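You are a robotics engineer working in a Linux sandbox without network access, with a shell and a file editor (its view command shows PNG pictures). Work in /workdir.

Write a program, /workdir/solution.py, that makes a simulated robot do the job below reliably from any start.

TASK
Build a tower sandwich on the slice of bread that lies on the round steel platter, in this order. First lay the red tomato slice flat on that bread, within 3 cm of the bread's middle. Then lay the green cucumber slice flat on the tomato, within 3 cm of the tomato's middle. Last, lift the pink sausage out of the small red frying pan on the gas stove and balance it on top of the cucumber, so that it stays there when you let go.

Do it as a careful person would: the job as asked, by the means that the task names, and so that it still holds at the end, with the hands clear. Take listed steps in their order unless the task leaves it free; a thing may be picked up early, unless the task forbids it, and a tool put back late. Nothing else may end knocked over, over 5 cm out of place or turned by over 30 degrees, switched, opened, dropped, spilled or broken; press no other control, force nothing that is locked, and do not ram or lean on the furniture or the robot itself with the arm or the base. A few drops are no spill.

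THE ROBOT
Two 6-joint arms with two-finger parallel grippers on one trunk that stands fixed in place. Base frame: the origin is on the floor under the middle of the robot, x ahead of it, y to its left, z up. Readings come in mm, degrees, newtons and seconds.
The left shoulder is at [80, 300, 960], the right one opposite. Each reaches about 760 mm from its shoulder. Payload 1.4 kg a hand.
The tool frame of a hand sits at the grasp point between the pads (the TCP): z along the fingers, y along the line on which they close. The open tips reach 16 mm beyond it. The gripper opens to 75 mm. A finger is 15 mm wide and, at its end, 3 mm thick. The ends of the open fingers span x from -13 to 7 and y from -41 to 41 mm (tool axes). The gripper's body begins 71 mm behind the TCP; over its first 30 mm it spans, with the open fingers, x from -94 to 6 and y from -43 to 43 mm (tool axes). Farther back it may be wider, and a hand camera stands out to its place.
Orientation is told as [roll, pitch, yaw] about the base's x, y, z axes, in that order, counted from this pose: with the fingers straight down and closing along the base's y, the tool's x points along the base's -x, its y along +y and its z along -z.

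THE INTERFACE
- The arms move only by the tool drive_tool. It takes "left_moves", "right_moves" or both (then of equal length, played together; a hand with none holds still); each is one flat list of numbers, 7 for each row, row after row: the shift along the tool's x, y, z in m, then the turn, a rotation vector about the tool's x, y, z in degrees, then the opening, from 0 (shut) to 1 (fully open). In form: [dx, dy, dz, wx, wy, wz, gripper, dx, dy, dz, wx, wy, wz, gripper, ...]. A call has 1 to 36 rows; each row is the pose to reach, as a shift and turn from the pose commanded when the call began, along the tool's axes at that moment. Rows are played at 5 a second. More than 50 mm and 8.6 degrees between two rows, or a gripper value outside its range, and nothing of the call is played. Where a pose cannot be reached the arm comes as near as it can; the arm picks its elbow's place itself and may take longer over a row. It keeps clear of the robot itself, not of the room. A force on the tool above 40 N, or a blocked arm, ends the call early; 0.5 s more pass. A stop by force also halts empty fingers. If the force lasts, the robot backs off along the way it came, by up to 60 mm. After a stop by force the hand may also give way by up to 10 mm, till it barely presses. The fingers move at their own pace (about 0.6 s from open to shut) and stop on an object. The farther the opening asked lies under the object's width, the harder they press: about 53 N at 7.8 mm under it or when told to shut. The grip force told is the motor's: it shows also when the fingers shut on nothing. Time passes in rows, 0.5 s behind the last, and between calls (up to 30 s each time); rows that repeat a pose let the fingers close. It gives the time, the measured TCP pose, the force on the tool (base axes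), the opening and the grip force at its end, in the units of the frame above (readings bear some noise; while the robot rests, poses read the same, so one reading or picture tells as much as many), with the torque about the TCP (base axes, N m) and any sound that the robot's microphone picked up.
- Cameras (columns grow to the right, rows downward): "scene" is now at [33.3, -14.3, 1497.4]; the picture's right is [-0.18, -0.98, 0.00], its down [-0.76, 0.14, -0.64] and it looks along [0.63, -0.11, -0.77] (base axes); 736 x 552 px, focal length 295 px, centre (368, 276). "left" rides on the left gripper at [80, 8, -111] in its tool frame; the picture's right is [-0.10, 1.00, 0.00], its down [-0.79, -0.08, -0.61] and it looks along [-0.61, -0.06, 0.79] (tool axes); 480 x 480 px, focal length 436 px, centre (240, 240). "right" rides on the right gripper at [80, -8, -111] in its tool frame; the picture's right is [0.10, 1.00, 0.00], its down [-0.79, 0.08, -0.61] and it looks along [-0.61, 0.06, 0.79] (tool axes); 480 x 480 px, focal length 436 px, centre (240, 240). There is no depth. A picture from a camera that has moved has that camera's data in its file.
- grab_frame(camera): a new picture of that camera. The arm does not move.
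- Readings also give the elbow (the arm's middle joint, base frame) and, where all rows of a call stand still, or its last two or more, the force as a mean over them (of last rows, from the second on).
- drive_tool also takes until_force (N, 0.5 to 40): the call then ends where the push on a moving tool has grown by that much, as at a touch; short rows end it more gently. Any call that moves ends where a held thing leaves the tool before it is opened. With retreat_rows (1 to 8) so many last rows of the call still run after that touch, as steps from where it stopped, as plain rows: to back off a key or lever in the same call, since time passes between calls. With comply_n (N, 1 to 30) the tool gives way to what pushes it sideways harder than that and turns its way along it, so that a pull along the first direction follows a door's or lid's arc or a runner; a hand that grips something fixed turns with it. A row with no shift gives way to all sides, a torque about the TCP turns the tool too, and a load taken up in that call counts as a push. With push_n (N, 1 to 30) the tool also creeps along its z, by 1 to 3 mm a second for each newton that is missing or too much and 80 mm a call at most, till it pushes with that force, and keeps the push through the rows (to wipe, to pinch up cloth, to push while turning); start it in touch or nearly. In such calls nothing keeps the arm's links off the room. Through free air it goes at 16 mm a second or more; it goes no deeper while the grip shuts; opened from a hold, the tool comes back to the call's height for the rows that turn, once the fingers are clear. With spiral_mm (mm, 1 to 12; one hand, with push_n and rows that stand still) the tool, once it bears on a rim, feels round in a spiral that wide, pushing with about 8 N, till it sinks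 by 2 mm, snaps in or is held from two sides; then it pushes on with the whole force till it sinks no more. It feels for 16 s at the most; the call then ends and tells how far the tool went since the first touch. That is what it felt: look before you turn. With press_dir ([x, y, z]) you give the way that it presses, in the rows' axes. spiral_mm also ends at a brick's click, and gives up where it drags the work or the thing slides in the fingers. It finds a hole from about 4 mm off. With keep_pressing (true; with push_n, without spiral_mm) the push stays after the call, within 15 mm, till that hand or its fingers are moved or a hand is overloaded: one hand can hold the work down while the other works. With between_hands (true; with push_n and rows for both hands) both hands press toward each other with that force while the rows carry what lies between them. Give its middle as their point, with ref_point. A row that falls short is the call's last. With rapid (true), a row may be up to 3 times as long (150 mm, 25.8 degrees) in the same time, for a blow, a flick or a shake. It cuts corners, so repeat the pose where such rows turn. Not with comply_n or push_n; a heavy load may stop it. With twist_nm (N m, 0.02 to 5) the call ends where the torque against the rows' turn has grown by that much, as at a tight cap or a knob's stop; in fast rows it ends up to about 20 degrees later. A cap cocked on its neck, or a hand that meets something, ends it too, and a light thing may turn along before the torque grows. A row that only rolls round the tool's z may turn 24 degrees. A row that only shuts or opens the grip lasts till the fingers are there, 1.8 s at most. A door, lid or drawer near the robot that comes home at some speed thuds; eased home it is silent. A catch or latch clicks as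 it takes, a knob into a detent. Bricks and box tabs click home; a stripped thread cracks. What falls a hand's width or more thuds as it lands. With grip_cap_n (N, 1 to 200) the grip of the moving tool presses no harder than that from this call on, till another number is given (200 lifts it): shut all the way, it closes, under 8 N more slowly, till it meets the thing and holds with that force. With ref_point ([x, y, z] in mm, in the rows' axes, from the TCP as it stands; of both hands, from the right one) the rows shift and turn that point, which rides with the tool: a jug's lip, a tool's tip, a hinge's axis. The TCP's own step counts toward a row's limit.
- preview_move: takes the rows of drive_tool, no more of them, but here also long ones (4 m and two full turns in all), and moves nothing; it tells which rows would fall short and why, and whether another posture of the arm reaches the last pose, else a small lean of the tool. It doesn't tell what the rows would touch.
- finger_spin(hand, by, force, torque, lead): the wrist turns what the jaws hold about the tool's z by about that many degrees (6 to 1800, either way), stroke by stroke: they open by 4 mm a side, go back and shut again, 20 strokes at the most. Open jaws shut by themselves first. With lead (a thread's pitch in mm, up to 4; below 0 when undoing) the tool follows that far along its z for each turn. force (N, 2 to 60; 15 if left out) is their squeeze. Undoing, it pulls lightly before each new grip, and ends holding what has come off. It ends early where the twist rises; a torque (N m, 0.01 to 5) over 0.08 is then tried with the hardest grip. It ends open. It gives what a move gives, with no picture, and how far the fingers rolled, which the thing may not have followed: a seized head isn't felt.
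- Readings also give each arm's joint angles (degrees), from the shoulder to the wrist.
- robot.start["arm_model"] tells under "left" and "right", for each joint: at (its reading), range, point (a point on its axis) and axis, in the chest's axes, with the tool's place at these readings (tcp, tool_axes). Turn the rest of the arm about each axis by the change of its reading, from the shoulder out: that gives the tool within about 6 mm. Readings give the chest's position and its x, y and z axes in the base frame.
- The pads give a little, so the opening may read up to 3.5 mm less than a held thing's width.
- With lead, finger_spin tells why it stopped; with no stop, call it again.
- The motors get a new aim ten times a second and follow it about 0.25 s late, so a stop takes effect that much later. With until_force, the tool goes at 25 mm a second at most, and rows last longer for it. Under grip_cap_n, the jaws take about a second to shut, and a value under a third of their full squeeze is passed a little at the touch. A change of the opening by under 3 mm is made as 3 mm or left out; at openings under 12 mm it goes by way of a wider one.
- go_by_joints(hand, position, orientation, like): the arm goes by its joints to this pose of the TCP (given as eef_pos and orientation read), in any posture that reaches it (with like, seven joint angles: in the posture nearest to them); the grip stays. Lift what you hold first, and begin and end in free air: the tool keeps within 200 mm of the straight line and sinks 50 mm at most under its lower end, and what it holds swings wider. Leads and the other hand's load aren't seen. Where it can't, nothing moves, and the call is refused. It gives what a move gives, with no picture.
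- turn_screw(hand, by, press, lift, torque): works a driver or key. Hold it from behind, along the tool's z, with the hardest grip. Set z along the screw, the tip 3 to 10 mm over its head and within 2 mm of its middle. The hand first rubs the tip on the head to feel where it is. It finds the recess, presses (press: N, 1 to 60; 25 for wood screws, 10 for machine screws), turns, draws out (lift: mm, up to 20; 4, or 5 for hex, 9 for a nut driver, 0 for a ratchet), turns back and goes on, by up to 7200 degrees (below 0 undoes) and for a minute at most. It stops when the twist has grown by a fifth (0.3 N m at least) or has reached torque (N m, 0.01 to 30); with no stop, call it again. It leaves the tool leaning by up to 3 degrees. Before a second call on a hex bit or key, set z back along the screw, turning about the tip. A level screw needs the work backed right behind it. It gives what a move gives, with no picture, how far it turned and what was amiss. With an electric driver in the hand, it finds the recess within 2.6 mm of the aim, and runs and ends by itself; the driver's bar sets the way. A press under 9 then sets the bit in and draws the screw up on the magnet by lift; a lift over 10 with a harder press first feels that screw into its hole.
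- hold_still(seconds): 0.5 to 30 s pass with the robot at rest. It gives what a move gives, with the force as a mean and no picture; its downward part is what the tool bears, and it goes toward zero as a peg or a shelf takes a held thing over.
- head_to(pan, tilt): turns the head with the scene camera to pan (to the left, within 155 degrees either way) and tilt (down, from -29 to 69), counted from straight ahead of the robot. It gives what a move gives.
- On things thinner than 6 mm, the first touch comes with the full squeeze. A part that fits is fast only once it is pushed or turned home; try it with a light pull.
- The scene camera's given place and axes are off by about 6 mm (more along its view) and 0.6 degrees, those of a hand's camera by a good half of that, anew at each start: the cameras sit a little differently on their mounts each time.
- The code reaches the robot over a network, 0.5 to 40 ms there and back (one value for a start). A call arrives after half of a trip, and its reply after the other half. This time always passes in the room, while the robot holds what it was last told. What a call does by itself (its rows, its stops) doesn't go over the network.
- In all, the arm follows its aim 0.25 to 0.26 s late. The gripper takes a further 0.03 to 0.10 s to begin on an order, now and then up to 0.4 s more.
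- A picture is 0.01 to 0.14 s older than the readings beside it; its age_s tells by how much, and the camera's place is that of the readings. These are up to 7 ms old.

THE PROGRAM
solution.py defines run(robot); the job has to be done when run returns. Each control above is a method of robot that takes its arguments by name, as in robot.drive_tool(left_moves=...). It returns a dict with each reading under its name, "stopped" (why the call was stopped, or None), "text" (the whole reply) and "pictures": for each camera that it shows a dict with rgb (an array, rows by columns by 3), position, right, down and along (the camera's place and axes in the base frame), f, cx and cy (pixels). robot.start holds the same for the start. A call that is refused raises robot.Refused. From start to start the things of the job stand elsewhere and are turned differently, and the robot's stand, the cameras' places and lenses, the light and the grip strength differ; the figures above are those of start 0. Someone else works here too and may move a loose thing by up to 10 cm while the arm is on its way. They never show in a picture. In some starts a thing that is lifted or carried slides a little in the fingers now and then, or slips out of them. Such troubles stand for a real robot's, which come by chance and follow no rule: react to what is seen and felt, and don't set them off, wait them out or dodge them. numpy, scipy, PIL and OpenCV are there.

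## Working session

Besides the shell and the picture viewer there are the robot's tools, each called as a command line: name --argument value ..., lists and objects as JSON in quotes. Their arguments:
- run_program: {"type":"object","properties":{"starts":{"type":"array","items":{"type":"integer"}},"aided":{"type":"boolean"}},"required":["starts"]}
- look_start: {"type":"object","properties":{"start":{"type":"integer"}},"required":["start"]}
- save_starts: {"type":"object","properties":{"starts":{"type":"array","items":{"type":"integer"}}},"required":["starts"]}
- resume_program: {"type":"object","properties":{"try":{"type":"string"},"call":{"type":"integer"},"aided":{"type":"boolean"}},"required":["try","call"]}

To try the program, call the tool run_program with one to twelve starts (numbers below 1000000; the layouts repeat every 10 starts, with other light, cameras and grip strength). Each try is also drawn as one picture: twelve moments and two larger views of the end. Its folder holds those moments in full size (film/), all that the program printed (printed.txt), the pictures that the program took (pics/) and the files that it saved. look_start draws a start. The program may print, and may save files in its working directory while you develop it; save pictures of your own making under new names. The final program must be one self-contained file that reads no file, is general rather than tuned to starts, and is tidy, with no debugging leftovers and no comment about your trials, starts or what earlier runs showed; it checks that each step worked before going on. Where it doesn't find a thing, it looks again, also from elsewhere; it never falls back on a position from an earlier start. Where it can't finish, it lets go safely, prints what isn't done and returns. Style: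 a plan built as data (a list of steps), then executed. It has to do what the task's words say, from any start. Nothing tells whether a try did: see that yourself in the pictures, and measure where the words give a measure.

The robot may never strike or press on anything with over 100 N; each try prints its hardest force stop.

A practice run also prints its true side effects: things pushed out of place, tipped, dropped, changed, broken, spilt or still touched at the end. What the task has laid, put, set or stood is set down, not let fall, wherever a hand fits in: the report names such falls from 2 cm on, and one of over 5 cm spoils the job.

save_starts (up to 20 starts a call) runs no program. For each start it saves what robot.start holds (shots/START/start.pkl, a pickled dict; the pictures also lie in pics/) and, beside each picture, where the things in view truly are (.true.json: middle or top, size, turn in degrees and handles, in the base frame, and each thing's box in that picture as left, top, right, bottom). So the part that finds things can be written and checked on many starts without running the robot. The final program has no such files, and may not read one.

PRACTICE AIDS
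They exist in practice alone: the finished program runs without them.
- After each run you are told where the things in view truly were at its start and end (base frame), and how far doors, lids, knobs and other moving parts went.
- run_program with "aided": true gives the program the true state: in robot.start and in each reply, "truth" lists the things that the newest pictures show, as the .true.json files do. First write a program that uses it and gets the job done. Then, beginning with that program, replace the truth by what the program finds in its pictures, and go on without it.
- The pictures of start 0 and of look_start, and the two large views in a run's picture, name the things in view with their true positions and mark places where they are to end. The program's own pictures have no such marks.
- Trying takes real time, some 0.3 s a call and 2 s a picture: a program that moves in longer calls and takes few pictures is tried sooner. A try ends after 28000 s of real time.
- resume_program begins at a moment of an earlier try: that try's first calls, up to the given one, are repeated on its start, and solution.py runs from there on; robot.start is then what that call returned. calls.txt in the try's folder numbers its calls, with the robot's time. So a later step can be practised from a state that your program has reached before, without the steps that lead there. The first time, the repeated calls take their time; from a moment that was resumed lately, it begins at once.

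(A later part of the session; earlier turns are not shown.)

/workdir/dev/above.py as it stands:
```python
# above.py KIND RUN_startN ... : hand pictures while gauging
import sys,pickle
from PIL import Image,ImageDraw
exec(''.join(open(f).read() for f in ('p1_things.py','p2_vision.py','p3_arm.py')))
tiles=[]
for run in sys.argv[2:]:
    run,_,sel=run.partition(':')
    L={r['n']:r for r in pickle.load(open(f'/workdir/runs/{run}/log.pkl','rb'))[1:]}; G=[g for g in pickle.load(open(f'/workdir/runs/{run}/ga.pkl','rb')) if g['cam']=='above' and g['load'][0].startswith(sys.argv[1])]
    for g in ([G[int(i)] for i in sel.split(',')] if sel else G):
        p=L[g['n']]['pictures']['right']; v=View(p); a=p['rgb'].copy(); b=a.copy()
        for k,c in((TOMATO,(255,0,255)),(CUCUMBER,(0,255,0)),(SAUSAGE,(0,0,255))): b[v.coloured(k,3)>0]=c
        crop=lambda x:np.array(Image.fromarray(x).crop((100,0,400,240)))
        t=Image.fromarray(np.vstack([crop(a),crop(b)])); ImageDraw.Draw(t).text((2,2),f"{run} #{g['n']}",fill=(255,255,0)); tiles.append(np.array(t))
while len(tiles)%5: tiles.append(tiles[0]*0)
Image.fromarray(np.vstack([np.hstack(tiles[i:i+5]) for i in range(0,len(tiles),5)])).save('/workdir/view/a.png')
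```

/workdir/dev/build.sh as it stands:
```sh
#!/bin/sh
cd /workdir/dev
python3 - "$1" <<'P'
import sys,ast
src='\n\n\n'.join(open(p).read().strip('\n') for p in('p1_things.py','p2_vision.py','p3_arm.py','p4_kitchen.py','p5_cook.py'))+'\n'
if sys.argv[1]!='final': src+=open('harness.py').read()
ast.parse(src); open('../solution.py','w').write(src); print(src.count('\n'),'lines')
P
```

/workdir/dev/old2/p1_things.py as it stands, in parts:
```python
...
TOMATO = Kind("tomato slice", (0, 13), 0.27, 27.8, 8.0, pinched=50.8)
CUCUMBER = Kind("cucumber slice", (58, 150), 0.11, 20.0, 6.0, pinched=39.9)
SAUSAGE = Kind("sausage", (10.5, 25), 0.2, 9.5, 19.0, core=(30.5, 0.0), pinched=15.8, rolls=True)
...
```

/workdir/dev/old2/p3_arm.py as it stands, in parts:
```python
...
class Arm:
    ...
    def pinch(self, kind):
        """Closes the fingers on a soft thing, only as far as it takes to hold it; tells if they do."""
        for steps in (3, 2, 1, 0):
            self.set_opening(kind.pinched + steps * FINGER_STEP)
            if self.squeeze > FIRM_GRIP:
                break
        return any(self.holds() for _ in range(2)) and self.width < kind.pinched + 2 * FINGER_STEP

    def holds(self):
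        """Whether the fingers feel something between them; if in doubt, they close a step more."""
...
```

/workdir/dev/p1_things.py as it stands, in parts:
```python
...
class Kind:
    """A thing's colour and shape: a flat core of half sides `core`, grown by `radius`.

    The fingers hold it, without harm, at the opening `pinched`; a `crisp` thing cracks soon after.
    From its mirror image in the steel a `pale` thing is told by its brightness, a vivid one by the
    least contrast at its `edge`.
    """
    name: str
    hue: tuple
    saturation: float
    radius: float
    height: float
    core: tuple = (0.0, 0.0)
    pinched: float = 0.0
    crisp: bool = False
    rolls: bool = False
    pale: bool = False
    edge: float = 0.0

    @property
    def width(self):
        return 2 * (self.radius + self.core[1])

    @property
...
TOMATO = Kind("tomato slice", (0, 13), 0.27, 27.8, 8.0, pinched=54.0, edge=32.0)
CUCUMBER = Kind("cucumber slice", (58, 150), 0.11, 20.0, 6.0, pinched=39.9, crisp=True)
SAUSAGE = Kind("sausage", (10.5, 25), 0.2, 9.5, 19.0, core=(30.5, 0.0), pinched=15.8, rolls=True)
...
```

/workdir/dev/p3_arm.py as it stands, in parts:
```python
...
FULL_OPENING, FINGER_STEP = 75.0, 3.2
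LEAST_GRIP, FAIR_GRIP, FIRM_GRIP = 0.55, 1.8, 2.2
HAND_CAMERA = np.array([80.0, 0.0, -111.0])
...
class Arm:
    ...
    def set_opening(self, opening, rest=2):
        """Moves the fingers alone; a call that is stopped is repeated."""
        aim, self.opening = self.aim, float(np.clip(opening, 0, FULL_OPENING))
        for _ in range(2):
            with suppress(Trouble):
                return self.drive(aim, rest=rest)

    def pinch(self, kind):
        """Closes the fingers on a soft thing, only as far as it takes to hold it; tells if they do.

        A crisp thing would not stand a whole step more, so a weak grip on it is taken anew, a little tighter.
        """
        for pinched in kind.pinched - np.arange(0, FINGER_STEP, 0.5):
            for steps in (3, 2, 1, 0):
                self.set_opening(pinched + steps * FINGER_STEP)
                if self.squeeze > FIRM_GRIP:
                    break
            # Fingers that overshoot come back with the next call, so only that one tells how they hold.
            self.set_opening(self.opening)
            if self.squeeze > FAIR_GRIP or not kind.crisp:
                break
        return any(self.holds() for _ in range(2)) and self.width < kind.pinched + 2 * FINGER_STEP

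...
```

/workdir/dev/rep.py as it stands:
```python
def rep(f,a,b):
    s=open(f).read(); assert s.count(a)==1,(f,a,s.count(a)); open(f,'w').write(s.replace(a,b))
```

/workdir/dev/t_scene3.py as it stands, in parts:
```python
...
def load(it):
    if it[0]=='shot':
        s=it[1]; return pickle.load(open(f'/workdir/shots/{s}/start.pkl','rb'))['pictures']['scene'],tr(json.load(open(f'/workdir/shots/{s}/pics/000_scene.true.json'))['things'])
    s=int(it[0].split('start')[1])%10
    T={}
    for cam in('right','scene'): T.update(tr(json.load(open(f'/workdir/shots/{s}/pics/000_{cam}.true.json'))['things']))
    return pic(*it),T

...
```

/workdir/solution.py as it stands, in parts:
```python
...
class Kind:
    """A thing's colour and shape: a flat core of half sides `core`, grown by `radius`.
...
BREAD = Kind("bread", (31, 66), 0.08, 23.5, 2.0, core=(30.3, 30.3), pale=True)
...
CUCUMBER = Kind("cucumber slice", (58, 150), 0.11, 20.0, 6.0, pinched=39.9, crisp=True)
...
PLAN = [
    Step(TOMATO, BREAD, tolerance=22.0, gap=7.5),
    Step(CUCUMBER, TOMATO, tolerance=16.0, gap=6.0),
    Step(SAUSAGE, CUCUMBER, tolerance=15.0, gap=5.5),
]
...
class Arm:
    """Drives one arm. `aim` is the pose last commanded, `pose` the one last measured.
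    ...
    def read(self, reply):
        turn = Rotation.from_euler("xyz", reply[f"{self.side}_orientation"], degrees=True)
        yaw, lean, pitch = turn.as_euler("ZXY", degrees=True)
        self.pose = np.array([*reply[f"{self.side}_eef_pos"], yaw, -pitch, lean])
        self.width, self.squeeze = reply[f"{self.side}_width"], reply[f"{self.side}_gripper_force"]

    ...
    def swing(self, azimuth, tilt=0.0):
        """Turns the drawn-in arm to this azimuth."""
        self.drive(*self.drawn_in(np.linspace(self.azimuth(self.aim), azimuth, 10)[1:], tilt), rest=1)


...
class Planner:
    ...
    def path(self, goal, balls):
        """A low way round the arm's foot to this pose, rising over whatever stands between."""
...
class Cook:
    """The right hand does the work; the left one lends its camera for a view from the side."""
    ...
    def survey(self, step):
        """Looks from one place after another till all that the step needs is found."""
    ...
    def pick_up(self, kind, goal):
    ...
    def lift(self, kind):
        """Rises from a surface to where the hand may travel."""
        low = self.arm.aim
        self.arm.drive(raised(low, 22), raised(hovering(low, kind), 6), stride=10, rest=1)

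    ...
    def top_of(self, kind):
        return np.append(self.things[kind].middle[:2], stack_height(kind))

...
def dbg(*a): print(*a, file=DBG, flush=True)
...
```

run_program --starts '[547,531,550]'

```text
start 547: the program ran to its end; ended at 296 s after 248 calls; force stops 0; side effects: cucumber broken; picture: runs/050_start547/film.png
truly, at the start (base frame, mm): slice of tomato middle [473.0, -439.0, 804.0], turned 19.0 degrees; slice of bread middle [418.0, 23.0, 824.0]; slice of cucumber middle [370.0, -170.0, 817.0], turned 180.0 degrees; steel platter middle [418.0, 25.0, 825.0], turned 180.0 degrees; chopping board middle [413.0, -38.0, 807.0], turned 180.0 degrees; drip tray middle [579.0, 96.0, 915.0], turned 180.0 degrees; right press dial middle [561.0, -65.0, 864.0], turned to 0.0 degrees (shut 0.0, open 240.0); red frying pan middle [601.0, -270.0, 920.0], turned 174.0 degrees; slice of bread middle [668.0, 163.0, 1004.0]; cartridge lever middle [555.0, -457.0, 828.0], slid to 30.0 (shut 0.0, open 30.0)
truly, at the end (base frame, mm): slice of tomato middle [473.0, -439.0, 804.0], turned 19.0 degrees; slice of bread middle [418.0, 23.0, 824.0]; slice of cucumber middle [370.0, -170.0, 817.0], turned 179.0 degrees; sausage middle [688.0, -298.0, 903.0]; chopping board middle [413.0, -38.0, 807.0], turned 180.0 degrees; steel platter middle [418.0, 25.0, 825.0], turned 180.0 degrees; right press dial middle [561.0, -65.0, 864.0], turned to 0.0 degrees (shut 0.0, open 240.0); red frying pan middle [601.0, -270.0, 920.0], turned 174.0 degrees; drip tray middle [579.0, 96.0, 915.0], turned 180.0 degrees; gas stove middle [701.0, -379.0, 844.0], turned 180.0 degrees; left press dial middle [561.0, 200.0, 864.0], turned to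 0.0 degrees (shut 0.0, open 240.0)
truly, parts that move: right press dial turns from 0 (shut) to 240 (open) degrees: 0 at the start, 0 to 0 on the way, 0 at the end; cartridge lever slides from 0 (shut) to 30 (open) mm: 30 at the start, 30 to 30 on the way, 30 at the end; stove knob turns from 0 (shut) to 150 (open) degrees: 0 at the start, 0 to 0 on the way, 0 at the end; left press dial turns from 0 (shut) to 240 (open) degrees: 0 at the start, 0 to 0 on the way, 0 at the end

start 531: the program ran to its end; ended at 291 s after 250 calls; force stops 0; side effects: cucumber broken; picture: runs/050_start531/film.png
truly, at the start (base frame, mm): slice of tomato middle [452.0, -552.0, 804.0], turned 112.0 degrees; slice of bread middle [468.0, -27.0, 824.0]; slice of cucumber middle [420.0, -220.0, 817.0], turned 180.0 degrees; sausage middle [738.0, -348.0, 903.0]; steel platter middle [468.0, -25.0, 825.0], turned 180.0 degrees; chopping board middle [463.0, -88.0, 807.0], turned 180.0 degrees; drip tray middle [629.0, 46.0, 915.0], turned 180.0 degrees; right press dial middle [611.0, -115.0, 864.0], turned to 0.0 degrees (shut 0.0, open 240.0); red frying pan middle [651.0, -320.0, 920.0], turned 174.0 degrees
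truly, at the end (base frame, mm): slice of bread middle [468.0, -27.0, 824.0]; slice of cucumber middle [418.0, -218.0, 817.0], turned -179.0 degrees; sausage middle [738.0, -348.0, 903.0]; chopping board middle [463.0, -88.0, 807.0], turned 180.0 degrees; steel platter middle [468.0, -25.0, 825.0], turned 180.0 degrees; right press dial middle [611.0, -115.0, 864.0], turned to 0.0 degrees (shut 0.0, open 240.0); red frying pan middle [651.0, -320.0, 920.0], turned 174.0 degrees; drip tray middle [629.0, 46.0, 915.0], turned 180.0 degrees; gas stove middle [751.0, -429.0, 844.0], turned 180.0 degrees; left press dial middle [611.0, 150.0, 864.0], turned to 0.0 degrees (shut 0.0, open 240.0)
truly, parts that move: right press dial turns from 0 (shut) to 240 (open) degrees: 0 at the start, 0 to 0 on the way, 0 at the end; cartridge lever slides from 0 (shut) to 30 (open) mm: 30 at the start, 30 to 30 on the way, 30 at the end; stove knob turns from 0 (shut) to 150 (open) degrees: 0 at the start, 0 to 0 on the way, 0 at the end; left press dial turns from 0 (shut) to 240 (open) degrees: 0 at the start, 0 to 0 on the way, 0 at the end

start 550: the program ran to its end; ended at 293 s after 251 calls; force stops 0; side effects: cucumber broken; picture: runs/050_start550/film.png
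truly, at the start (base frame, mm): slice of tomato middle [410.0, -439.0, 804.0], turned 165.0 degrees; slice of bread middle [468.0, -27.0, 824.0]; slice of cucumber middle [420.0, -220.0, 817.0], turned 180.0 degrees; steel platter middle [468.0, -25.0, 825.0], turned 180.0 degrees; chopping board middle [463.0, -88.0, 807.0], turned 180.0 degrees; right press dial middle [611.0, -115.0, 864.0], turned to 0.0 degrees (shut 0.0, open 240.0); drip tray middle [629.0, 46.0, 915.0], turned 180.0 degrees; left press dial middle [611.0, 150.0, 864.0], turned to 0.0 degrees (shut 0.0, open 240.0)
truly, at the end (base frame, mm): slice of tomato middle [410.0, -439.0, 804.0], turned 165.0 degrees; slice of bread middle [468.0, -27.0, 824.0]; slice of cucumber middle [420.0, -220.0, 817.0], turned -180.0 degrees; sausage middle [738.0, -348.0, 903.0]; chopping board middle [463.0, -88.0, 807.0], turned 180.0 degrees; steel platter middle [468.0, -25.0, 825.0], turned 180.0 degrees; right press dial middle [611.0, -115.0, 864.0], turned to 0.0 degrees (shut 0.0, open 240.0); red frying pan middle [651.0, -320.0, 920.0], turned 174.0 degrees; drip tray middle [629.0, 46.0, 915.0], turned 180.0 degrees; gas stove middle [751.0, -429.0, 844.0], turned 180.0 degrees; left press dial middle [611.0, 150.0, 864.0], turned to 0.0 degrees (shut 0.0, open 240.0)
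truly, parts that move: right press dial turns from 0 (shut) to 240 (open) degrees: 0 at the start, 0 to 0 on the way, 0 at the end; left press dial turns from 0 (shut) to 240 (open) degrees: 0 at the start, 0 to 0 on the way, 0 at the end; cartridge lever slides from 0 (shut) to 30 (open) mm: 30 at the start, 30 to 30 on the way, 30 at the end; stove knob turns from 0 (shut) to 150 (open) degrees: 0 at the start, 0 to 0 on the way, 0 at the end
```

```bash
cd /workdir/runs; for d in 050_*; do echo $d; grep EXP $d/debug.txt; done
```

```text
050_start531
EXP B40.3 40.2/2! 40.5/2! 40.5/2! 40.5/0 40.5/0 40.5/0 40.5/0
EXP C40.7 40.5/1 40.8/1! 40.5/1 40.5/0 40.5/0 40.5/0 40.5/0
EXP D1row 40.0/2 40.0/3 40.0/2 39.5/0 39.5/0 39.5/0 39.5/0
EXP Emove 38.2/10! 39.0/6! 39.0/6! 39.5/0 39.5/0 39.5/0 39.5/0
EXP F5mm 39.2/5! 40.5/2 39.5/0! 39.5/0 39.5/0 39.5/0 39.5/0
EXP G3.0 39.0/5!>39.2/5 39.0/5! 39.5/0 39.5/0 39.5/0 39.5/0 39.5/0
EXP Hramp 38.2/10 38.2/10 40.5/0 40.5/0 40.5/0 40.5/0 40.5/0
EXP A 39.0/6! 39.0/6! 39.5/0 39.5/0 39.5/0 39.5/0 39.5/0
050_start547
EXP B40.3 40.6/2 40.0/0 40.0/0 40.0/0 40.0/0 40.0/0 40.0/0
EXP C40.7 40.6/2! 41.0/0 41.0/0 41.0/0 41.0/0 41.0/0 41.0/0
EXP D1row 40.0/2 40.0/0 40.0/0 40.0/0 40.0/0 40.0/0 40.0/0
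EXP Emove 39.0/5! 40.0/0 40.0/0 40.0/0 40.0/0 40.0/0 40.0/0
EXP F5mm 39.0/6! 40.0/0 40.0/0 40.0/0 40.0/0 40.0/0 40.0/0
EXP G3.0 40.3/3 40.0/0 40.0/0 40.0/0 40.0/0 40.0/0 40.0/0
EXP Hramp 40.0/2 40.0/0 40.0/0 40.0/0 40.0/0 40.0/0 40.0/0
EXP A 40.0/0! 40.0/0 40.0/0 40.0/0 40.0/0 40.0/0 40.0/0
050_start550
EXP B40.3 40.3/2>40.3/2! 40.6/0 40.6/0 40.6/0 40.6/0 40.6/0 40.6/0
EXP C40.7 40.6/1 40.6/0 40.6/0 40.6/0 40.6/0 40.6/0 40.6/0
EXP D1row 39.1/5! 39.7/0 39.7/0 39.7/0 39.7/0 39.7/0 39.7/0
EXP Emove 39.1/6! 39.7/0 39.7/0 39.7/0 39.7/0 39.7/0 39.7/0
EXP F5mm 39.1/6! 39.7/0 39.7/0 39.7/0 39.7/0 39.7/0 39.7/0
EXP G3.0 39.1/6! 39.7/0 39.7/0 39.7/0 39.7/0 39.7/0 39.7/0
EXP Hramp 39.7/0 40.6/0 40.6/0 40.6/0 40.6/0 40.6/0 40.6/0
EXP A 39.7/0 39.7/0 39.7/0 39.7/0 39.7/0 39.7/0 39.7/0
```

```bash
cd /workdir/dev; cat > pin6.py <<'P'
import re,sys,pickle,glob,collections,os
C=collections.Counter()
for d in sorted(glob.glob('/workdir/runs/0[234]*')):
    if d.split('/')[-1]<'026' or not os.path.exists(d+'/log.pkl'): continue
    src=open(d+'/solution.py').read(); m=re.search(r'CUCUMBER = Kind.*pinched=([\d.]+)',src)
    L=open(d+'/debug.txt').read().split('\n'); R=None; k=0
    for i,l in enumerate(L):
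        if l.startswith('PINCH cuc'):
            j=max(k for k in range(i) if L[k].startswith('DOWN'))
            ns=[int(m[1]) for x in L[j:i] for m in [re.match(r' *#(\d+) ',x)] if m]
            R=R or {r['n']:r for r in pickle.load(open(d+'/log.pkl','rb'))[1:]}
            ns=[n for n in ns if R[n]['right_width']<41.5][:1]
            if not ns: continue
            r=R[ns[0]]; k+=1
            key=(m and m[1],'first' if k==1 else 'later','!' if r['stopped'] else '-','held' if r['right_gripper_force']>0.8 else 'none')
            C[key]+=1
            if key[2:]==('!','none'): print(d[-12:],k,r['right_width'],r['right_gripper_force'],l)
for k in sorted(C,key=str): print(k,C[k])
P
python3 pin6.py
```

```text
048_start531 3 39.5 0.0 PINCH cuc True 36.8 0.9 moved [-2.  2.  0.]
048_start534 5 39.9 0.2 PINCH cuc True 37.2 0.7 moved [-3.  5.  0.]
048_start537 2 39.5 0.1 PINCH cuc True 33.8 7.9 moved [ 4. -1.  0.]
049_start547 6 39.4 0.0 PINCH cuc True 36.5 0.7 moved [-1.  0.  0.]
('39.9', 'first', '!', 'held') 50
('39.9', 'first', '-', 'held') 26
('39.9', 'later', '!', 'held') 17
('39.9', 'later', '!', 'none') 4
('39.9', 'later', '-', 'held') 22
('39.9', 'later', '-', 'none') 18
```

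```bash
cd /workdir/dev; cat > exp_close.py <<'P'

class Done(Exception): pass
def _pinch(arm, kind):
    def go(ws, **k):
        r = arm.robot.drive_tool(right_moves=[x for w in ws for x in [0, 0, 0, 0, 0, 0, w / 75]], **k)
        return r['right_width'], r['right_gripper_force'], '!' if r['stopped'] else ''
    go([52] * 2)
    for name, w0, ws, k in SCHED:
        out = []; none = 0
        for n in range(30):
            go([w0 + 3.3] * 2, **k); go([w0] * 2, **k); w, f, s = go(ws, **k)
            out.append(f'{w}/{f:.0f}{s}'); none = none + 1 if f < 0.45 else 0
            if none >= 3: break
        dbg('EXP', name, ' '.join(out))
    go([60] * 2); arm.opening = 60
    raise Done
Arm.pinch = _pinch
def _run(robot):
    cook = Cook(robot); cook.left_arm.swing(cook.PARKED_LEFT)
    cook.survey(PLAN[1])
    global SCHED
    x = cook.things[BREAD].middle
    SCHED = ([('40.5', 43.7, [40.5] * 3, {}), ('1row', 43.1, [39.9], {})] if x[0] > 440 else
             [('cap4 39.9', 43.1, [39.9] * 3, dict(grip_cap_n=4)), ('cap4 shut', 45, [30] * 5, dict(grip_cap_n=4))])
    try: cook.pick_up(CUCUMBER, cook.top_of(BREAD))
    except Done: cook.lift(CUCUMBER)
P
./build.sh; cat exp_close.py >> ../solution.py
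```

```text
1389 lines
```

run_program --starts '[560,561,562,567]' --aided true

```text
start 560: the program ran to its end; ended at 174 s after 168 calls; force stops 0; side effects: cucumber broken; picture: runs/051_start560/film.png
truly, at the start (base frame, mm): slice of tomato middle [410.0, -439.0, 804.0], turned 165.0 degrees; slice of bread middle [468.0, -27.0, 824.0]; slice of cucumber middle [420.0, -220.0, 817.0], turned 180.0 degrees; sausage middle [738.0, -348.0, 903.0]; jug lid middle [452.0, -680.0, 980.0], turned 180.0 degrees; drink jug middle [452.0, -680.0, 883.0], turned 180.0 degrees; left press dial middle [611.0, 150.0, 864.0], turned to 0.0 degrees (shut 0.0, open 240.0); steel platter middle [468.0, -25.0, 825.0], turned 180.0 degrees; drip tray middle [629.0, 46.0, 915.0], turned 180.0 degrees; stove knob middle [604.0, -575.0, 846.0], turned to 0.0 degrees (shut 0.0, open 150.0); cartridge lever middle [605.0, -507.0, 828.0], slid to 30.0 (shut 0.0, open 30.0)
truly, at the end (base frame, mm): slice of tomato middle [410.0, -439.0, 804.0], turned 165.0 degrees; slice of bread middle [468.0, -27.0, 824.0]; slice of cucumber middle [422.0, -220.0, 817.0], turned 177.0 degrees; sausage middle [738.0, -348.0, 903.0]; chopping board middle [463.0, -88.0, 807.0], turned 180.0 degrees; steel platter middle [468.0, -25.0, 825.0], turned 180.0 degrees; right press dial middle [611.0, -115.0, 864.0], turned to 0.0 degrees (shut 0.0, open 240.0); red frying pan middle [651.0, -320.0, 920.0], turned 174.0 degrees; drip tray middle [629.0, 46.0, 915.0], turned 180.0 degrees; gas stove middle [751.0, -429.0, 844.0], turned 180.0 degrees; left press dial middle [611.0, 150.0, 864.0], turned to 0.0 degrees (shut 0.0, open 240.0)
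truly, parts that move: left press dial turns from 0 (shut) to 240 (open) degrees: 0 at the start, 0 to 0 on the way, 0 at the end; stove knob turns from 0 (shut) to 150 (open) degrees: 0 at the start, 0 to 0 on the way, 0 at the end; cartridge lever slides from 0 (shut) to 30 (open) mm: 30 at the start, 30 to 30 on the way, 30 at the end; right press dial turns from 0 (shut) to 240 (open) degrees: 0 at the start, 0 to 0 on the way, 0 at the end

start 561: the program ran to its end; ended at 73 s after 61 calls; force stops 0; side effects: cucumber broken; picture: runs/051_start561/film.png
truly, at the start (base frame, mm): slice of tomato middle [452.0, -552.0, 804.0], turned 112.0 degrees; slice of bread middle [468.0, -27.0, 824.0]; slice of cucumber middle [420.0, -220.0, 817.0], turned 180.0 degrees; sausage middle [738.0, -348.0, 903.0]; steel platter middle [468.0, -25.0, 825.0], turned 180.0 degrees; jug lid middle [452.0, -680.0, 980.0], turned 180.0 degrees; chopping board middle [463.0, -88.0, 807.0], turned 180.0 degrees; drink jug middle [452.0, -680.0, 883.0], turned 180.0 degrees; drip tray middle [629.0, 46.0, 915.0], turned 180.0 degrees; right press dial middle [611.0, -115.0, 864.0], turned to 0.0 degrees (shut 0.0, open 240.0); stove knob middle [604.0, -575.0, 846.0], turned to 0.0 degrees (shut 0.0, open 150.0); cartridge lever middle [605.0, -507.0, 828.0], slid to 30.0 (shut 0.0, open 30.0)
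truly, at the end (base frame, mm): slice of bread middle [468.0, -27.0, 824.0]; slice of cucumber middle [419.0, -219.0, 817.0], turned 179.0 degrees; sausage middle [738.0, -348.0, 903.0]; chopping board middle [463.0, -88.0, 807.0], turned 180.0 degrees; steel platter middle [468.0, -25.0, 825.0], turned 180.0 degrees; right press dial middle [611.0, -115.0, 864.0], turned to 0.0 degrees (shut 0.0, open 240.0); red frying pan middle [651.0, -320.0, 920.0], turned 174.0 degrees; drip tray middle [629.0, 46.0, 915.0], turned 180.0 degrees; gas stove middle [751.0, -429.0, 844.0], turned 180.0 degrees; left press dial middle [611.0, 150.0, 864.0], turned to 0.0 degrees (shut 0.0, open 240.0)
truly, parts that move: right press dial turns from 0 (shut) to 240 (open) degrees: 0 at the start, 0 to 0 on the way, 0 at the end; stove knob turns from 0 (shut) to 150 (open) degrees: 0 at the start, 0 to 0 on the way, 0 at the end; cartridge lever slides from 0 (shut) to 30 (open) mm: 30 at the start, 30 to 30 on the way, 30 at the end; left press dial turns from 0 (shut) to 240 (open) degrees: 0 at the start, 0 to 0 on the way, 0 at the end

start 562: the program ran to its end; ended at 200 s after 141 calls; force stops 0; side effects: cucumber broken; picture: runs/051_start562/film.png
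truly, at the start (base frame, mm): slice of tomato middle [363.0, -488.0, 804.0], turned 42.0 degrees; slice of bread middle [368.0, -27.0, 824.0]; slice of cucumber middle [320.0, -220.0, 817.0], turned 180.0 degrees; sausage middle [638.0, -348.0, 903.0]; steel platter middle [368.0, -25.0, 825.0], turned 180.0 degrees; chopping board middle [363.0, -88.0, 807.0], turned 180.0 degrees; right press dial middle [511.0, -115.0, 864.0], turned to 0.0 degrees (shut 0.0, open 240.0); drip tray middle [529.0, 46.0, 915.0], turned 180.0 degrees; left press dial middle [511.0, 150.0, 864.0], turned to 0.0 degrees (shut 0.0, open 240.0); red frying pan middle [551.0, -320.0, 920.0], turned 174.0 degrees; cartridge lever middle [505.0, -507.0, 828.0], slid to 30.0 (shut 0.0, open 30.0); gas stove middle [651.0, -429.0, 844.0], turned 180.0 degrees; stove knob middle [504.0, -575.0, 846.0], turned to 0.0 degrees (shut 0.0, open 150.0); right press lid middle [720.0, -78.0, 1058.0], turned to 20.5 degrees (shut 0.0, open 42.0)
truly, at the end (base frame, mm): slice of tomato middle [363.0, -488.0, 804.0], turned 42.0 degrees; slice of bread middle [368.0, -27.0, 824.0]; slice of cucumber middle [322.0, -218.0, 817.0], turned -171.0 degrees; sausage middle [638.0, -348.0, 903.0]; chopping board middle [363.0, -88.0, 807.0], turned 180.0 degrees; steel platter middle [368.0, -25.0, 825.0], turned 180.0 degrees; right press dial middle [511.0, -115.0, 864.0], turned to 0.0 degrees (shut 0.0, open 240.0); red frying pan middle [551.0, -320.0, 920.0], turned 174.0 degrees; drip tray middle [529.0, 46.0, 915.0], turned 180.0 degrees; gas stove middle [651.0, -429.0, 844.0], turned 180.0 degrees; left press dial middle [511.0, 150.0, 864.0], turned to 0.0 degrees (shut 0.0, open 240.0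); right counter drawer middle [404.0, 647.0, 676.0], slid to 0.0 (shut 0.0, open 380.0)
truly, parts that move: right press dial turns from 0 (shut) to 240 (open) degrees: 0 at the start, 0 to 0 on the way, 0 at the end; left press dial turns from 0 (shut) to 240 (open) degrees: 0 at the start, 0 to 0 on the way, 0 at the end; cartridge lever slides from 0 (shut) to 30 (open) mm: 30 at the start, 30 to 30 on the way, 30 at the end; stove knob turns from 0 (shut) to 150 (open) degrees: 0 at the start, 0 to 0 on the way, 0 at the end; right press lid turns from 0 (shut) to 42 (open) degrees: 20.5 at the start, 20.5 to 20.5 on the way, 20.5 at the end; right counter drawer slides from 0 (shut) to 380 (open) mm: 0 at the start, 0 to 0 on the way, 0 at the end

start 567: the program ran to its end; ended at 188 s after 141 calls; force stops 0; side effects: cucumber broken; picture: runs/051_start567/film.png
truly, at the start (base frame, mm): slice of tomato middle [473.0, -439.0, 804.0], turned 19.0 degrees; slice of bread middle [418.0, 23.0, 824.0]; slice of cucumber middle [370.0, -170.0, 817.0], turned 180.0 degrees; sausage middle [688.0, -298.0, 903.0]; jug lid middle [402.0, -630.0, 980.0], turned 180.0 degrees; steel platter middle [418.0, 25.0, 825.0], turned 180.0 degrees; chopping board middle [413.0, -38.0, 807.0], turned 180.0 degrees; drink jug middle [402.0, -630.0, 883.0], turned 180.0 degrees; drip tray middle [579.0, 96.0, 915.0], turned 180.0 degrees; right press dial middle [561.0, -65.0, 864.0], turned to 0.0 degrees (shut 0.0, open 240.0); stove knob middle [554.0, -525.0, 846.0], turned to 0.0 degrees (shut 0.0, open 150.0); cartridge lever middle [555.0, -457.0, 828.0], slid to 30.0 (shut 0.0, open 30.0); griddle dial middle [503.0, -745.0, 925.0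], turned to 0.0 degrees (shut 0.0, open 240.0); milk pan middle [535.0, -710.0, 1077.0], turned -176.0 degrees; steel dish middle [407.0, -805.0, 825.0], turned -160.0 degrees; steel dish middle [408.0, -805.0, 816.0], turned 180.0 degrees
truly, at the end (base frame, mm): slice of tomato middle [473.0, -439.0, 804.0], turned 19.0 degrees; slice of bread middle [418.0, 23.0, 824.0]; slice of cucumber middle [368.0, -168.0, 817.0], turned -178.0 degrees; sausage middle [688.0, -298.0, 903.0]; chopping board middle [413.0, -38.0, 807.0], turned 180.0 degrees; steel platter middle [418.0, 25.0, 825.0], turned 180.0 degrees; right press dial middle [561.0, -65.0, 864.0], turned to 0.0 degrees (shut 0.0, open 240.0); red frying pan middle [601.0, -270.0, 920.0], turned 174.0 degrees; drip tray middle [579.0, 96.0, 915.0], turned 180.0 degrees; gas stove middle [701.0, -379.0, 844.0], turned 180.0 degrees; left press dial middle [561.0, 200.0, 864.0], turned to 0.0 degrees (shut 0.0, open 240.0)
truly, parts that move: right press dial turns from 0 (shut) to 240 (open) degrees: 0 at the start, 0 to 0 on the way, 0 at the end; stove knob turns from 0 (shut) to 150 (open) degrees: 0 at the start, 0 to 0 on the way, 0 at the end; cartridge lever slides from 0 (shut) to 30 (open) mm: 30 at the start, 30 to 30 on the way, 30 at the end; griddle dial turns from 0 (shut) to 240 (open) degrees: 0 at the start, 0 to 0 on the way, 0 at the end; left press dial turns from 0 (shut) to 240 (open) degrees: 0 at the start, 0 to 0 on the way, 0 at the end
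```

```bash
cd /workdir/runs; for d in 051_*; do echo $d; grep EXP $d/debug.txt; done
```

```text
051_start560
EXP 40.5 39.1/5 40.3/1! 40.7/2 39.1/5 40.3/2! 40.7/2! 39.1/5 40.3/2! 40.7/1 39.1/5 40.7/2! 40.7/2 39.1/5 40.7/2! 39.1/5! 40.7/2! 39.1/6! 40.7/2! 39.1/5! 40.7/2! 39.1/5! 40.7/2! 39.5/5! 40.7/2 39.5/5! 40.7/2 39.5/5! 40.7/2 39.5/5! 40.7/2
EXP 1row 40.3/3 39.5/5! 40.3/4 39.1/5! 39.1/5! 39.5/4! 39.9/3 39.1/6! 39.1/6! 39.5/5! 39.9/3 39.1/5! 39.1/5! 39.5/5! 40.3/3 39.5/0! 39.5/0 39.5/0
051_start561
EXP 40.5 39.2/5 40.4/2! 40.8/1 39.2/5 40.4/2! 40.8/1 40.8/0 40.8/0 40.8/0
EXP 1row 39.8/0 39.8/0 39.8/0
051_start562
EXP cap4 39.9 39.6/4 38.5/8! 40.0/3! 39.6/4 38.5/8! 40.0/3! 40.3/0 39.2/0 39.2/0
EXP cap4 shut 34.0/8 34.0/8 33.7/7 34.0/5 34.8/4 34.4/4 33.7/6 34.4/3 33.3/6 32.6/8 32.9/5 32.6/7 33.3/4 32.6/6 32.9/5 32.6/8 32.9/5 32.6/7 32.9/5 32.9/5 32.9/5 32.9/5 32.9/4 32.6/8 32.9/5 32.9/5 32.2/7 32.2/7 32.9/4 32.9/5
051_start567
EXP cap4 39.9 40.5/2 38.4/9! 38.1/10! 39.8/4 39.3/4 39.8/2! 39.5/4 39.2/4 39.8/3! 40.0/2! 38.9/6 38.9/5 40.2/2 40.3/0 38.4/0 39.3/0
EXP cap4 shut 34.9/3 34.6/4 35.0/3 33.6/8 35.1/3 34.2/5 34.9/3 33.5/6 33.6/5 32.8/7 33.0/5 33.0/5 32.3/6 33.0/4 32.8/5 31.9/7 32.1/5 32.2/5 32.8/3 31.5/7 29.8/0! 30.8/0 30.8/0
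```

```bash
cd /workdir/dev; python3 - <<'P'
from rep import rep
rep('p1_things.py','''    The fingers hold it, without harm, at the opening `pinched`; a `crisp` thing cracks soon after.
    From its mirror image in the steel a `pale` thing is told by its brightness, a vivid one by the
    least contrast at its `edge`.
''','''    The fingers hold it, without harm, at the opening `pinched`. From its mirror image in the steel
    a `pale` thing is told by its brightness, a vivid one by the least contrast at its `edge`.
''')
rep('p1_things.py','''    crisp: bool = False
''','')
rep('p1_things.py','pinched=39.9, crisp=True)','pinched=39.9)')
rep('p3_arm.py','''        """Closes the fingers on a soft thing, only as far as it takes to hold it; tells if they do.

        A crisp thing would not stand a whole step more, so a weak grip on it is taken anew, a little tighter.
        """
        for pinched in kind.pinched - np.arange(0, FINGER_STEP, 0.5):
            for steps in (3, 2, 1, 0):
                self.set_opening(pinched + steps * FINGER_STEP)
                if self.squeeze > FIRM_GRIP:
                    break
            # Fingers that overshoot come back with the next call, so only that one tells how they hold.
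            self.set_opening(self.opening)
            if self.squeeze > FAIR_GRIP or not kind.crisp:
                break
''','''        """Closes the fingers on a soft thing, only as far as it takes to hold it; tells if they do."""
        for steps in (3, 2, 1, 0):
            self.set_opening(kind.pinched + steps * FINGER_STEP)
            if self.squeeze > FIRM_GRIP:
                break
        # Fingers that overshoot come back with the next call, so only that one tells how they hold.
        self.set_opening(self.opening)
''')
rep('p3_arm.py','LEAST_GRIP, FAIR_GRIP, FIRM_GRIP = 0.55, 1.8, 2.2','LEAST_GRIP, FIRM_GRIP = 0.55, 2.2')
P
./build.sh; cat p2_vision.py; cat res.py
```

```text
1381 lines

# ---------------------------------------------------------------- seeing

SLANT, FRINGE = 3.0, 0.4
PALE_LEVELS, CRUST_SATURATION = (0.45, 0.65, 0.8, 0.93), 0.35


@dataclass
class Sighting:
    """Where a thing was seen.

    `match` is the share of its outline that fits, `merit` also counts the colour inside and round
    it, and `spread` is the covariance of its middle as the camera sees it.
    """
    kind: Kind
    middle: np.ndarray
    yaw: float = 0.0
    match: float = 1.0
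    spread: np.ndarray = None
    merit: float = 1.0

    @property
    def top(self):
        return self.middle[2] + self.kind.height / 2

    @property
    def foot(self):
        return self.middle[2] - self.kind.height / 2


def blobs_of(mask, area, zone):
    """The mask's patches of roughly this area; those that lie in `zone` are also offered as one."""
    count, labels, stats, _ = cv2.connectedComponentsWithStats(mask)
    blobs = [labels == k for k in range(1, count) if 0.04 < stats[k, cv2.CC_STAT_AREA] / area < 12]
    parts = [blob for blob in blobs if (blob & zone).sum() > 0.5 * blob.sum()]
    return blobs + [np.any(parts, axis=0)] * (len(parts) > 1)


class View:
    """A white-balanced picture with its camera. `hidden` marks pixels that may hide a thing."""
    DIRECTIONS = heading(np.arange(0, 360, 10))[:, :2].T

    def __init__(self, picture):
        self.origin = np.array(picture["position"], float)
        self.axes = np.array([picture["right"], picture["down"], picture["along"]], float)
        self.focal = picture["f"]
        self.centre = np.array([picture["cx"], picture["cy"]]) - 0.5
        rgb = cv2.GaussianBlur(picture["rgb"].astype(np.float32), (0, 0), 0.7)
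        self.grey = rgb.mean(axis=2)
        self.washed_out = rgb.min(axis=2) > 232
        self.contrast = cv2.morphologyEx(rgb, cv2.MORPH_GRADIENT, np.ones((5, 5), np.uint8)).max(axis=2)
        hsv = cv2.cvtColor(rgb / self.colour_cast(rgb) / 255, cv2.COLOR_RGB2HSV)
        self.hue, self.saturation, self.value = wrap(hsv[..., 0]), hsv[..., 1], hsv[..., 2]
        self.hidden = np.ones(self.grey.shape, np.uint8)
        self.hidden[1:-1, 1:-1] = 0

    @staticmethod
    def colour_cast(rgb):
        """The colour that the many grey surfaces have in this picture."""
        pixels = rgb[::3, ::3].reshape(-1, 3)
        pixels = pixels[(pixels.min(axis=1) > 45) & (pixels.max(axis=1) < 245)]
        tints = pixels / pixels.mean(axis=1, keepdims=True)
        cast = np.ones(3, np.float32)
        for tolerance in (0.13, 0.08, 0.05):
            near = np.abs(tints - cast).max(axis=1) < tolerance
            if near.sum() > 50:
                cast = np.median(tints[near], axis=0)
        return cast

    def project(self, points):
        local = (points - self.origin) @ self.axes.T
        return self.centre + self.focal * local[..., :2] / np.maximum(local[..., 2:], 1.0)

    def ray(self, pixel):
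        return np.append((pixel - self.centre) / self.focal, 1.0) @ self.axes

    def at_height(self, seen, height):
        """The sighting, slid along its line of sight to this height."""
        ray = seen.middle - self.origin
        return replace(seen, middle=self.origin + ray * (height - self.origin[2]) / ray[2])

    def scale_at(self, place):
        """Pixels per mm at this place."""
        return self.focal / np.linalg.norm(place - self.origin)

    def sample(self, image, points):
        u, v = np.moveaxis(np.rint(self.project(points)).astype(int), -1, 0)
        return image[np.clip(v, 0, image.shape[0] - 1), np.clip(u, 0, image.shape[1] - 1)]

    def shadow_of(self, points):
        """Mask of the pixels that the convex hull of these points covers."""
        mask = np.zeros_like(self.hidden)
        corners = np.clip(np.rint(self.project(points)), -5000, 5000).astype(np.int32)
        return cv2.fillConvexPoly(mask, cv2.convexHull(corners), 1)

    def coloured(self, kind, scale, dimmest=0.0):
        """Mask of the kind's colour, rid of fringes; `scale` is in pixels per mm."""
        mask = ((self.hue > kind.hue[0]) & (self.hue < kind.hue[1]) & ~self.washed_out
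                & (self.saturation * np.minimum(2 * self.value, 1) > kind.saturation))
        fringe = np.clip(1.2 * scale, 1, 3)
        if kind.pale:
            glare = (self.grey > 225) & (dimmest > PALE_LEVELS[0])
            mask = (mask | glare) & (self.value > dimmest) & (self.saturation < CRUST_SATURATION)
            mask, fringe = cv2.blur(np.float32(mask), (2 * int(2 * scale) + 1,) * 2) > 0.45, 5 * scale
        brush = cv2.getStructuringElement(cv2.MORPH_ELLIPSE, (2 * int(fringe) + 1,) * 2)
        return cv2.morphologyEx(mask.astype(np.uint8), cv2.MORPH_OPEN, brush)

    def shows_traces_of(self, expected):
        """Whether some of the colour of a mostly hidden thing shows where it should lie."""
        zone = self.shadow_of(expected.middle + 1.3 * expected.kind.surface()) > 0
        return (self.coloured(expected.kind, self.scale_at(expected.middle)) & zone).sum() > 0.02 * zone.sum()

    def find(self, kind, guess, slack, within, cover=(), least=0.5):
        """Things of this kind at most `within` from `guess`, the best match first.

        `slack` tells how sure the guess is, sideways and in height. Kinds in `cover` may hide
        a part of the thing. At least the share `least` of its outline has to match.
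        """
        scale = self.scale_at(guess)
        masks = [self.coloured(kind, scale, level) for level in (PALE_LEVELS if kind.pale else [0])]
        hidden = self.hidden.copy()
        for other in cover:
            hidden |= self.coloured(other, scale) & (1 - masks[0])
        hidden = cv2.dilate(hidden, np.ones((2 * int(1.5 * scale) + 3,) * 2, np.uint8))
        area = kind.width * kind.half_length * scale ** 2
        zone = self.shadow_of(guess + kind.surface() * 1.5) > 0
        coloured = np.any(masks, axis=0)
        found = [self.fit(kind, blob, coloured, hidden, guess, slack)
                 for mask in masks for blob in blobs_of(mask, area, zone)]
        found = [seen for seen in found
                 if seen and seen.match >= least and apart(seen.middle, guess) <= within]
        return sorted(found, key=lambda seen: -seen.merit)

    def fit(self, kind, blob, coloured, hidden, guess, slack):
        """Places the kind's shape so that it reaches as far as the blob in every direction.

        Besides place and yaw, a small slant of the thing and a fringe round the blob are fitted.
        """
        pixels = np.argwhere(blob)[:, ::-1]
        extent = pixels @ self.DIRECTIONS
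        outermost = tuple(pixels[extent.argmax(axis=0), ::-1].T)
        visible = (hidden[outermost] == 0) & (self.contrast[outermost] >= kind.edge)
        if visible.mean() < 0.3:
            return None
        reach = extent.max(axis=0)[visible] + 0.3
        size = np.ptp(extent, axis=0).max()
        noise = 0.45 + 0.008 * size
        surface = kind.surface()
        expected = np.array([*guess, 0, 0, 0, 0])
        leeway = np.array([slack[0] / 3, slack[0] / 3, slack[1] / 3, np.inf, SLANT, SLANT, FRINGE])

        def turn(state):
            return Rotation.from_euler("zxy", state[3:6], degrees=True)

        def shape(state, growth=1.0):
            return state[:3] + turn(state).apply(surface * growth)

        def misfit(state):
            outline = (self.project(shape(state)) @ self.DIRECTIONS[:, visible]).max(axis=0)
            return (outline + state[6] - reach) / noise

        def residuals(state):
            gaps = misfit(state)
            return np.append(np.sign(gaps) * np.sqrt(np.log1p(gaps ** 2)), (state - expected) / leeway)

        ray = self.ray((pixels.min(axis=0) + pixels.max(axis=0)) / 2)
        depths = [2 * kind.half_length * self.focal / size, (guess - self.origin) @ self.axes[2]]
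        if ray[2] * (guess[2] - self.origin[2]) > 0:
            depths.append((guess[2] - self.origin[2]) / ray[2])
        yaws = np.arange(0, 180, 15) if kind.core[0] else [0]
        starts = [np.array([*self.origin + depth * ray, yaw, 0, 0, 0]) for depth in depths for yaw in yaws]
        start = min(starts, key=lambda state: np.sum(residuals(state) ** 2))
        state = start + least_squares(lambda change: residuals(start + change), 0 * start, max_nfev=40).x
        inside = self.shadow_of(shape(state)) > hidden
        around = (self.shadow_of(shape(state, 1.3)) > hidden) & ~inside
        if not (inside.any() and around.any()) or (blob | self.washed_out)[inside].mean() < 0.35:
            return None
        match = np.sum(np.abs(misfit(state)) < 2.2) / max(visible.sum(), 0.65 * len(visible))
        merit = match * (coloured[inside].mean() - coloured[around].mean())
        doubt = (0.03 + 4 / size) * (state[:3] - self.origin)
        spread = np.outer(doubt, doubt) + np.eye(3) * (0.025 * kind.half_length / max(match, 0.1) ** 2) ** 2
        return Sighting(kind, state[:3], state[3], match, spread, merit)

    def find_held(self, expected, within):
        """Finds a thing in the hand, whose distance and yaw are known; dark fingers may hide parts of it.

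        Its shape, dipped by several angles, is slid across the picture by up to `within`.
        """
        kind, scale = expected.kind, self.scale_at(expected.middle)
        evidence = np.where(self.coloured(kind, scale), 1.0, -1.0 * (self.value > 0.36) * ~self.washed_out)
        centre, reach = self.project(expected.middle), int(within * scale)
        best_score, shift = 0.2, None
        for dip in range(-8, 17, 4):
            turn = Rotation.from_euler("yz", [dip, expected.yaw], degrees=True)
            shape = self.shadow_of(expected.middle + turn.apply(kind.surface()))
            if not shape.any():
                continue
            zone = cv2.dilate(shape, np.ones((2 * int(3 * scale) + 1,) * 2, np.uint8))
            left, top, width, height = cv2.boundingRect(zone)
            pattern = (1.5 * shape - 0.5 * zone)[top:top + height, left:left + width]
            window = np.pad(evidence, reach)[top:top + height + 2 * reach, left:left + width + 2 * reach]
            scores = cv2.matchTemplate(np.float32(window), np.float32(pattern), cv2.TM_CCORR) / np.abs(pattern).sum()
            _, score, _, corner = cv2.minMaxLoc(cv2.GaussianBlur(scores, (0, 0), scale))
            if score > best_score:
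                best_score, shift = score, np.array(corner) - reach
        if shift is None:
            return None
        ray = self.ray(centre + shift)
        middle = self.origin + ray / np.linalg.norm(ray) * self.focal / scale
        return replace(expected, middle=middle, match=best_score, spread=np.eye(3) * 1.5 ** 2)

    def find_rim(self, near, height, radius, within):
        """Middle and contrast of the level circle with the clearest edge all the way round."""
        steps = np.arange(-within, within + 1, 4.0)
        middles = np.array([[near[0] + x, near[1] + y, height] for x in steps for y in steps
                            if np.hypot(x, y) <= within])
        around = heading(np.arange(0, 360, 6))
        rings = np.array([self.sample(self.grey, middles[:, None] + (radius + offset) * around)
                          for offset in (-5, -2.5, 0, 2.5, 5)])
        contrast = np.quantile(np.ptp(rings, axis=0) / rings.max(axis=0).clip(20), 0.2, axis=1)
        return middles[contrast.argmax()], contrast.max()

    def find_handle(self, pan):
        """Yaw of the red handle that leaves this pan, and the share of it that is red."""
        yaws = np.arange(0, 360, 1.0)
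        along = np.linspace(PAN_RADIUS + 30, HANDLE_END - 10, 14)[:, None]
        points = [pan[0], pan[1], HANDLE_HEIGHT] + along * heading(yaws)[:, None]
        red = (self.hue > -20) & (self.hue < 5) & (self.saturation > 0.45)
        share = self.sample(red, points).mean(axis=1)
        best = share >= 0.9 * share.max()
        return bearing(heading(yaws[best]).mean(axis=0)), share.max()


class Gauge:
    """Joins what the cameras tell of the hand position at which the load rests on its base.

    Each reading compares the two things within one picture, so that the errors of that camera's
    own place drop out. A camera's newest reading replaces its last.
    """

    def __init__(self, guess):
        self.readings = {"guess": (guess, np.diag([20.0, 20.0, 10.0]) ** 2)}

    def note(self, camera, hand, held, base):
        way = base.middle - held.middle + UP * (base.kind.height + held.kind.height) / 2
        spread = held.spread + base.spread + np.eye(3) * (0.05 * (held.middle[2] - base.middle[2])) ** 2
        self.readings[camera] = hand[:3] + way, spread

    def position(self):
        places, spreads = map(np.array, zip(*self.readings.values()))
        weights = np.linalg.inv(spreads)
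        return np.linalg.solve(weights.sum(axis=0), np.einsum("nij,nj->i", weights, places))

# compact results of a run number, from the logs
import sys,glob,pickle,re,numpy as np
def show(d,verbose):
    L=pickle.load(open(d+'/log.pkl','rb')); T={}
    for r in L:
        for t in r.get('truth') or []:
            if 'bread' in t['name'] and (t['centre'][2]>900 or t['centre'][1]>200): continue
            T[t['name'].split()[-1]]=np.array(t['centre'])
    P=[l.strip() for l in open(d+'/printed.txt') if not l.startswith('The ')]
    try: e=' '.join(f"{a[:3]}{(T[a]-T[b]).astype(int).tolist()}" for a,b in(('tomato','bread'),('cucumber','tomato'),('sausage','cucumber')))
    except KeyError: e='?'
    print(d.split('/')[-1],f"t{max(r.get('t',0) for r in L):.0f}",e,*[p[:110] for p in P],sep=' | ')
    if verbose:
        for l in open(d+'/debug.txt'):
            if re.match(verbose,l): print('   ',re.sub(r'\s+',' ',l.strip()).replace('.0,',',').replace('.0]',']')[:190])
for d in sorted(glob.glob(f'/workdir/runs/{sys.argv[1]}*'),key=lambda d:int(d.split('start')[-1])): show(d,sys.argv[2] if len(sys.argv)>2 else None)
```

```bash
cd /workdir/dev; ./build.sh final; cd ..; awk 'length>120' solution.py | wc -l; grep -nE "open\(|pickle|truth|dbg|TODO|start [0-9]|trial" solution.py; python3 -m pyflakes solution.py 2>&1 | head; python3 - <<'P'
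import ast,re
src=open('/workdir/solution.py').read(); t=ast.parse(src)
names=[n.name for n in ast.walk(t) if isinstance(n,(ast.FunctionDef,ast.ClassDef))]+[x.id for n in t.body if isinstance(n,ast.Assign) for x in ast.walk(n.targets[0]) if isinstance(x,ast.Name)]
print('unused:',[n for n in names if len(re.findall(r'\b'+n+r'\b',src))<2])
P
grep -n "#" solution.py | cut -c1-150; md5sum solution.py
```

```text
1310 lines
0
python3.13: No module named pyflakes
unused: ['run']
22:# ---------------------------------------------------------------- the things and the plan
88:# Nominal sizes of the kitchenware; they give first guesses and room to keep, no more.
141:# ---------------------------------------------------------------- seeing
394:# ---------------------------------------------------------------- the arms
560:        # Fingers that overshoot come back with the next call, so only that one tells how they hold.
613:# ---------------------------------------------------------------- the room to move in
684:            # The fingertips' height is off by about half as much as that of a view from farther back.
779:# ---------------------------------------------------------------- planning the hand's poses
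850:        # A slice slips out ahead of tilted fingers unless they take it a little beyond its middle.
934:# ---------------------------------------------------------------- doing the job
971:    # ---- moving
1021:    # ---- looking
1055:            # The arm has to keep clear of the pan's handle, and the pan is known by the sausage in it.
1136:    # ---- taking and laying
1161:                # The platter's side slopes, so fingers that are nearly shut get further down.
1233:        # A round thing tips forward and rolls a little to the right as it is let go.
5e89ad250ae314002629e2d00a474e71  solution.py
```

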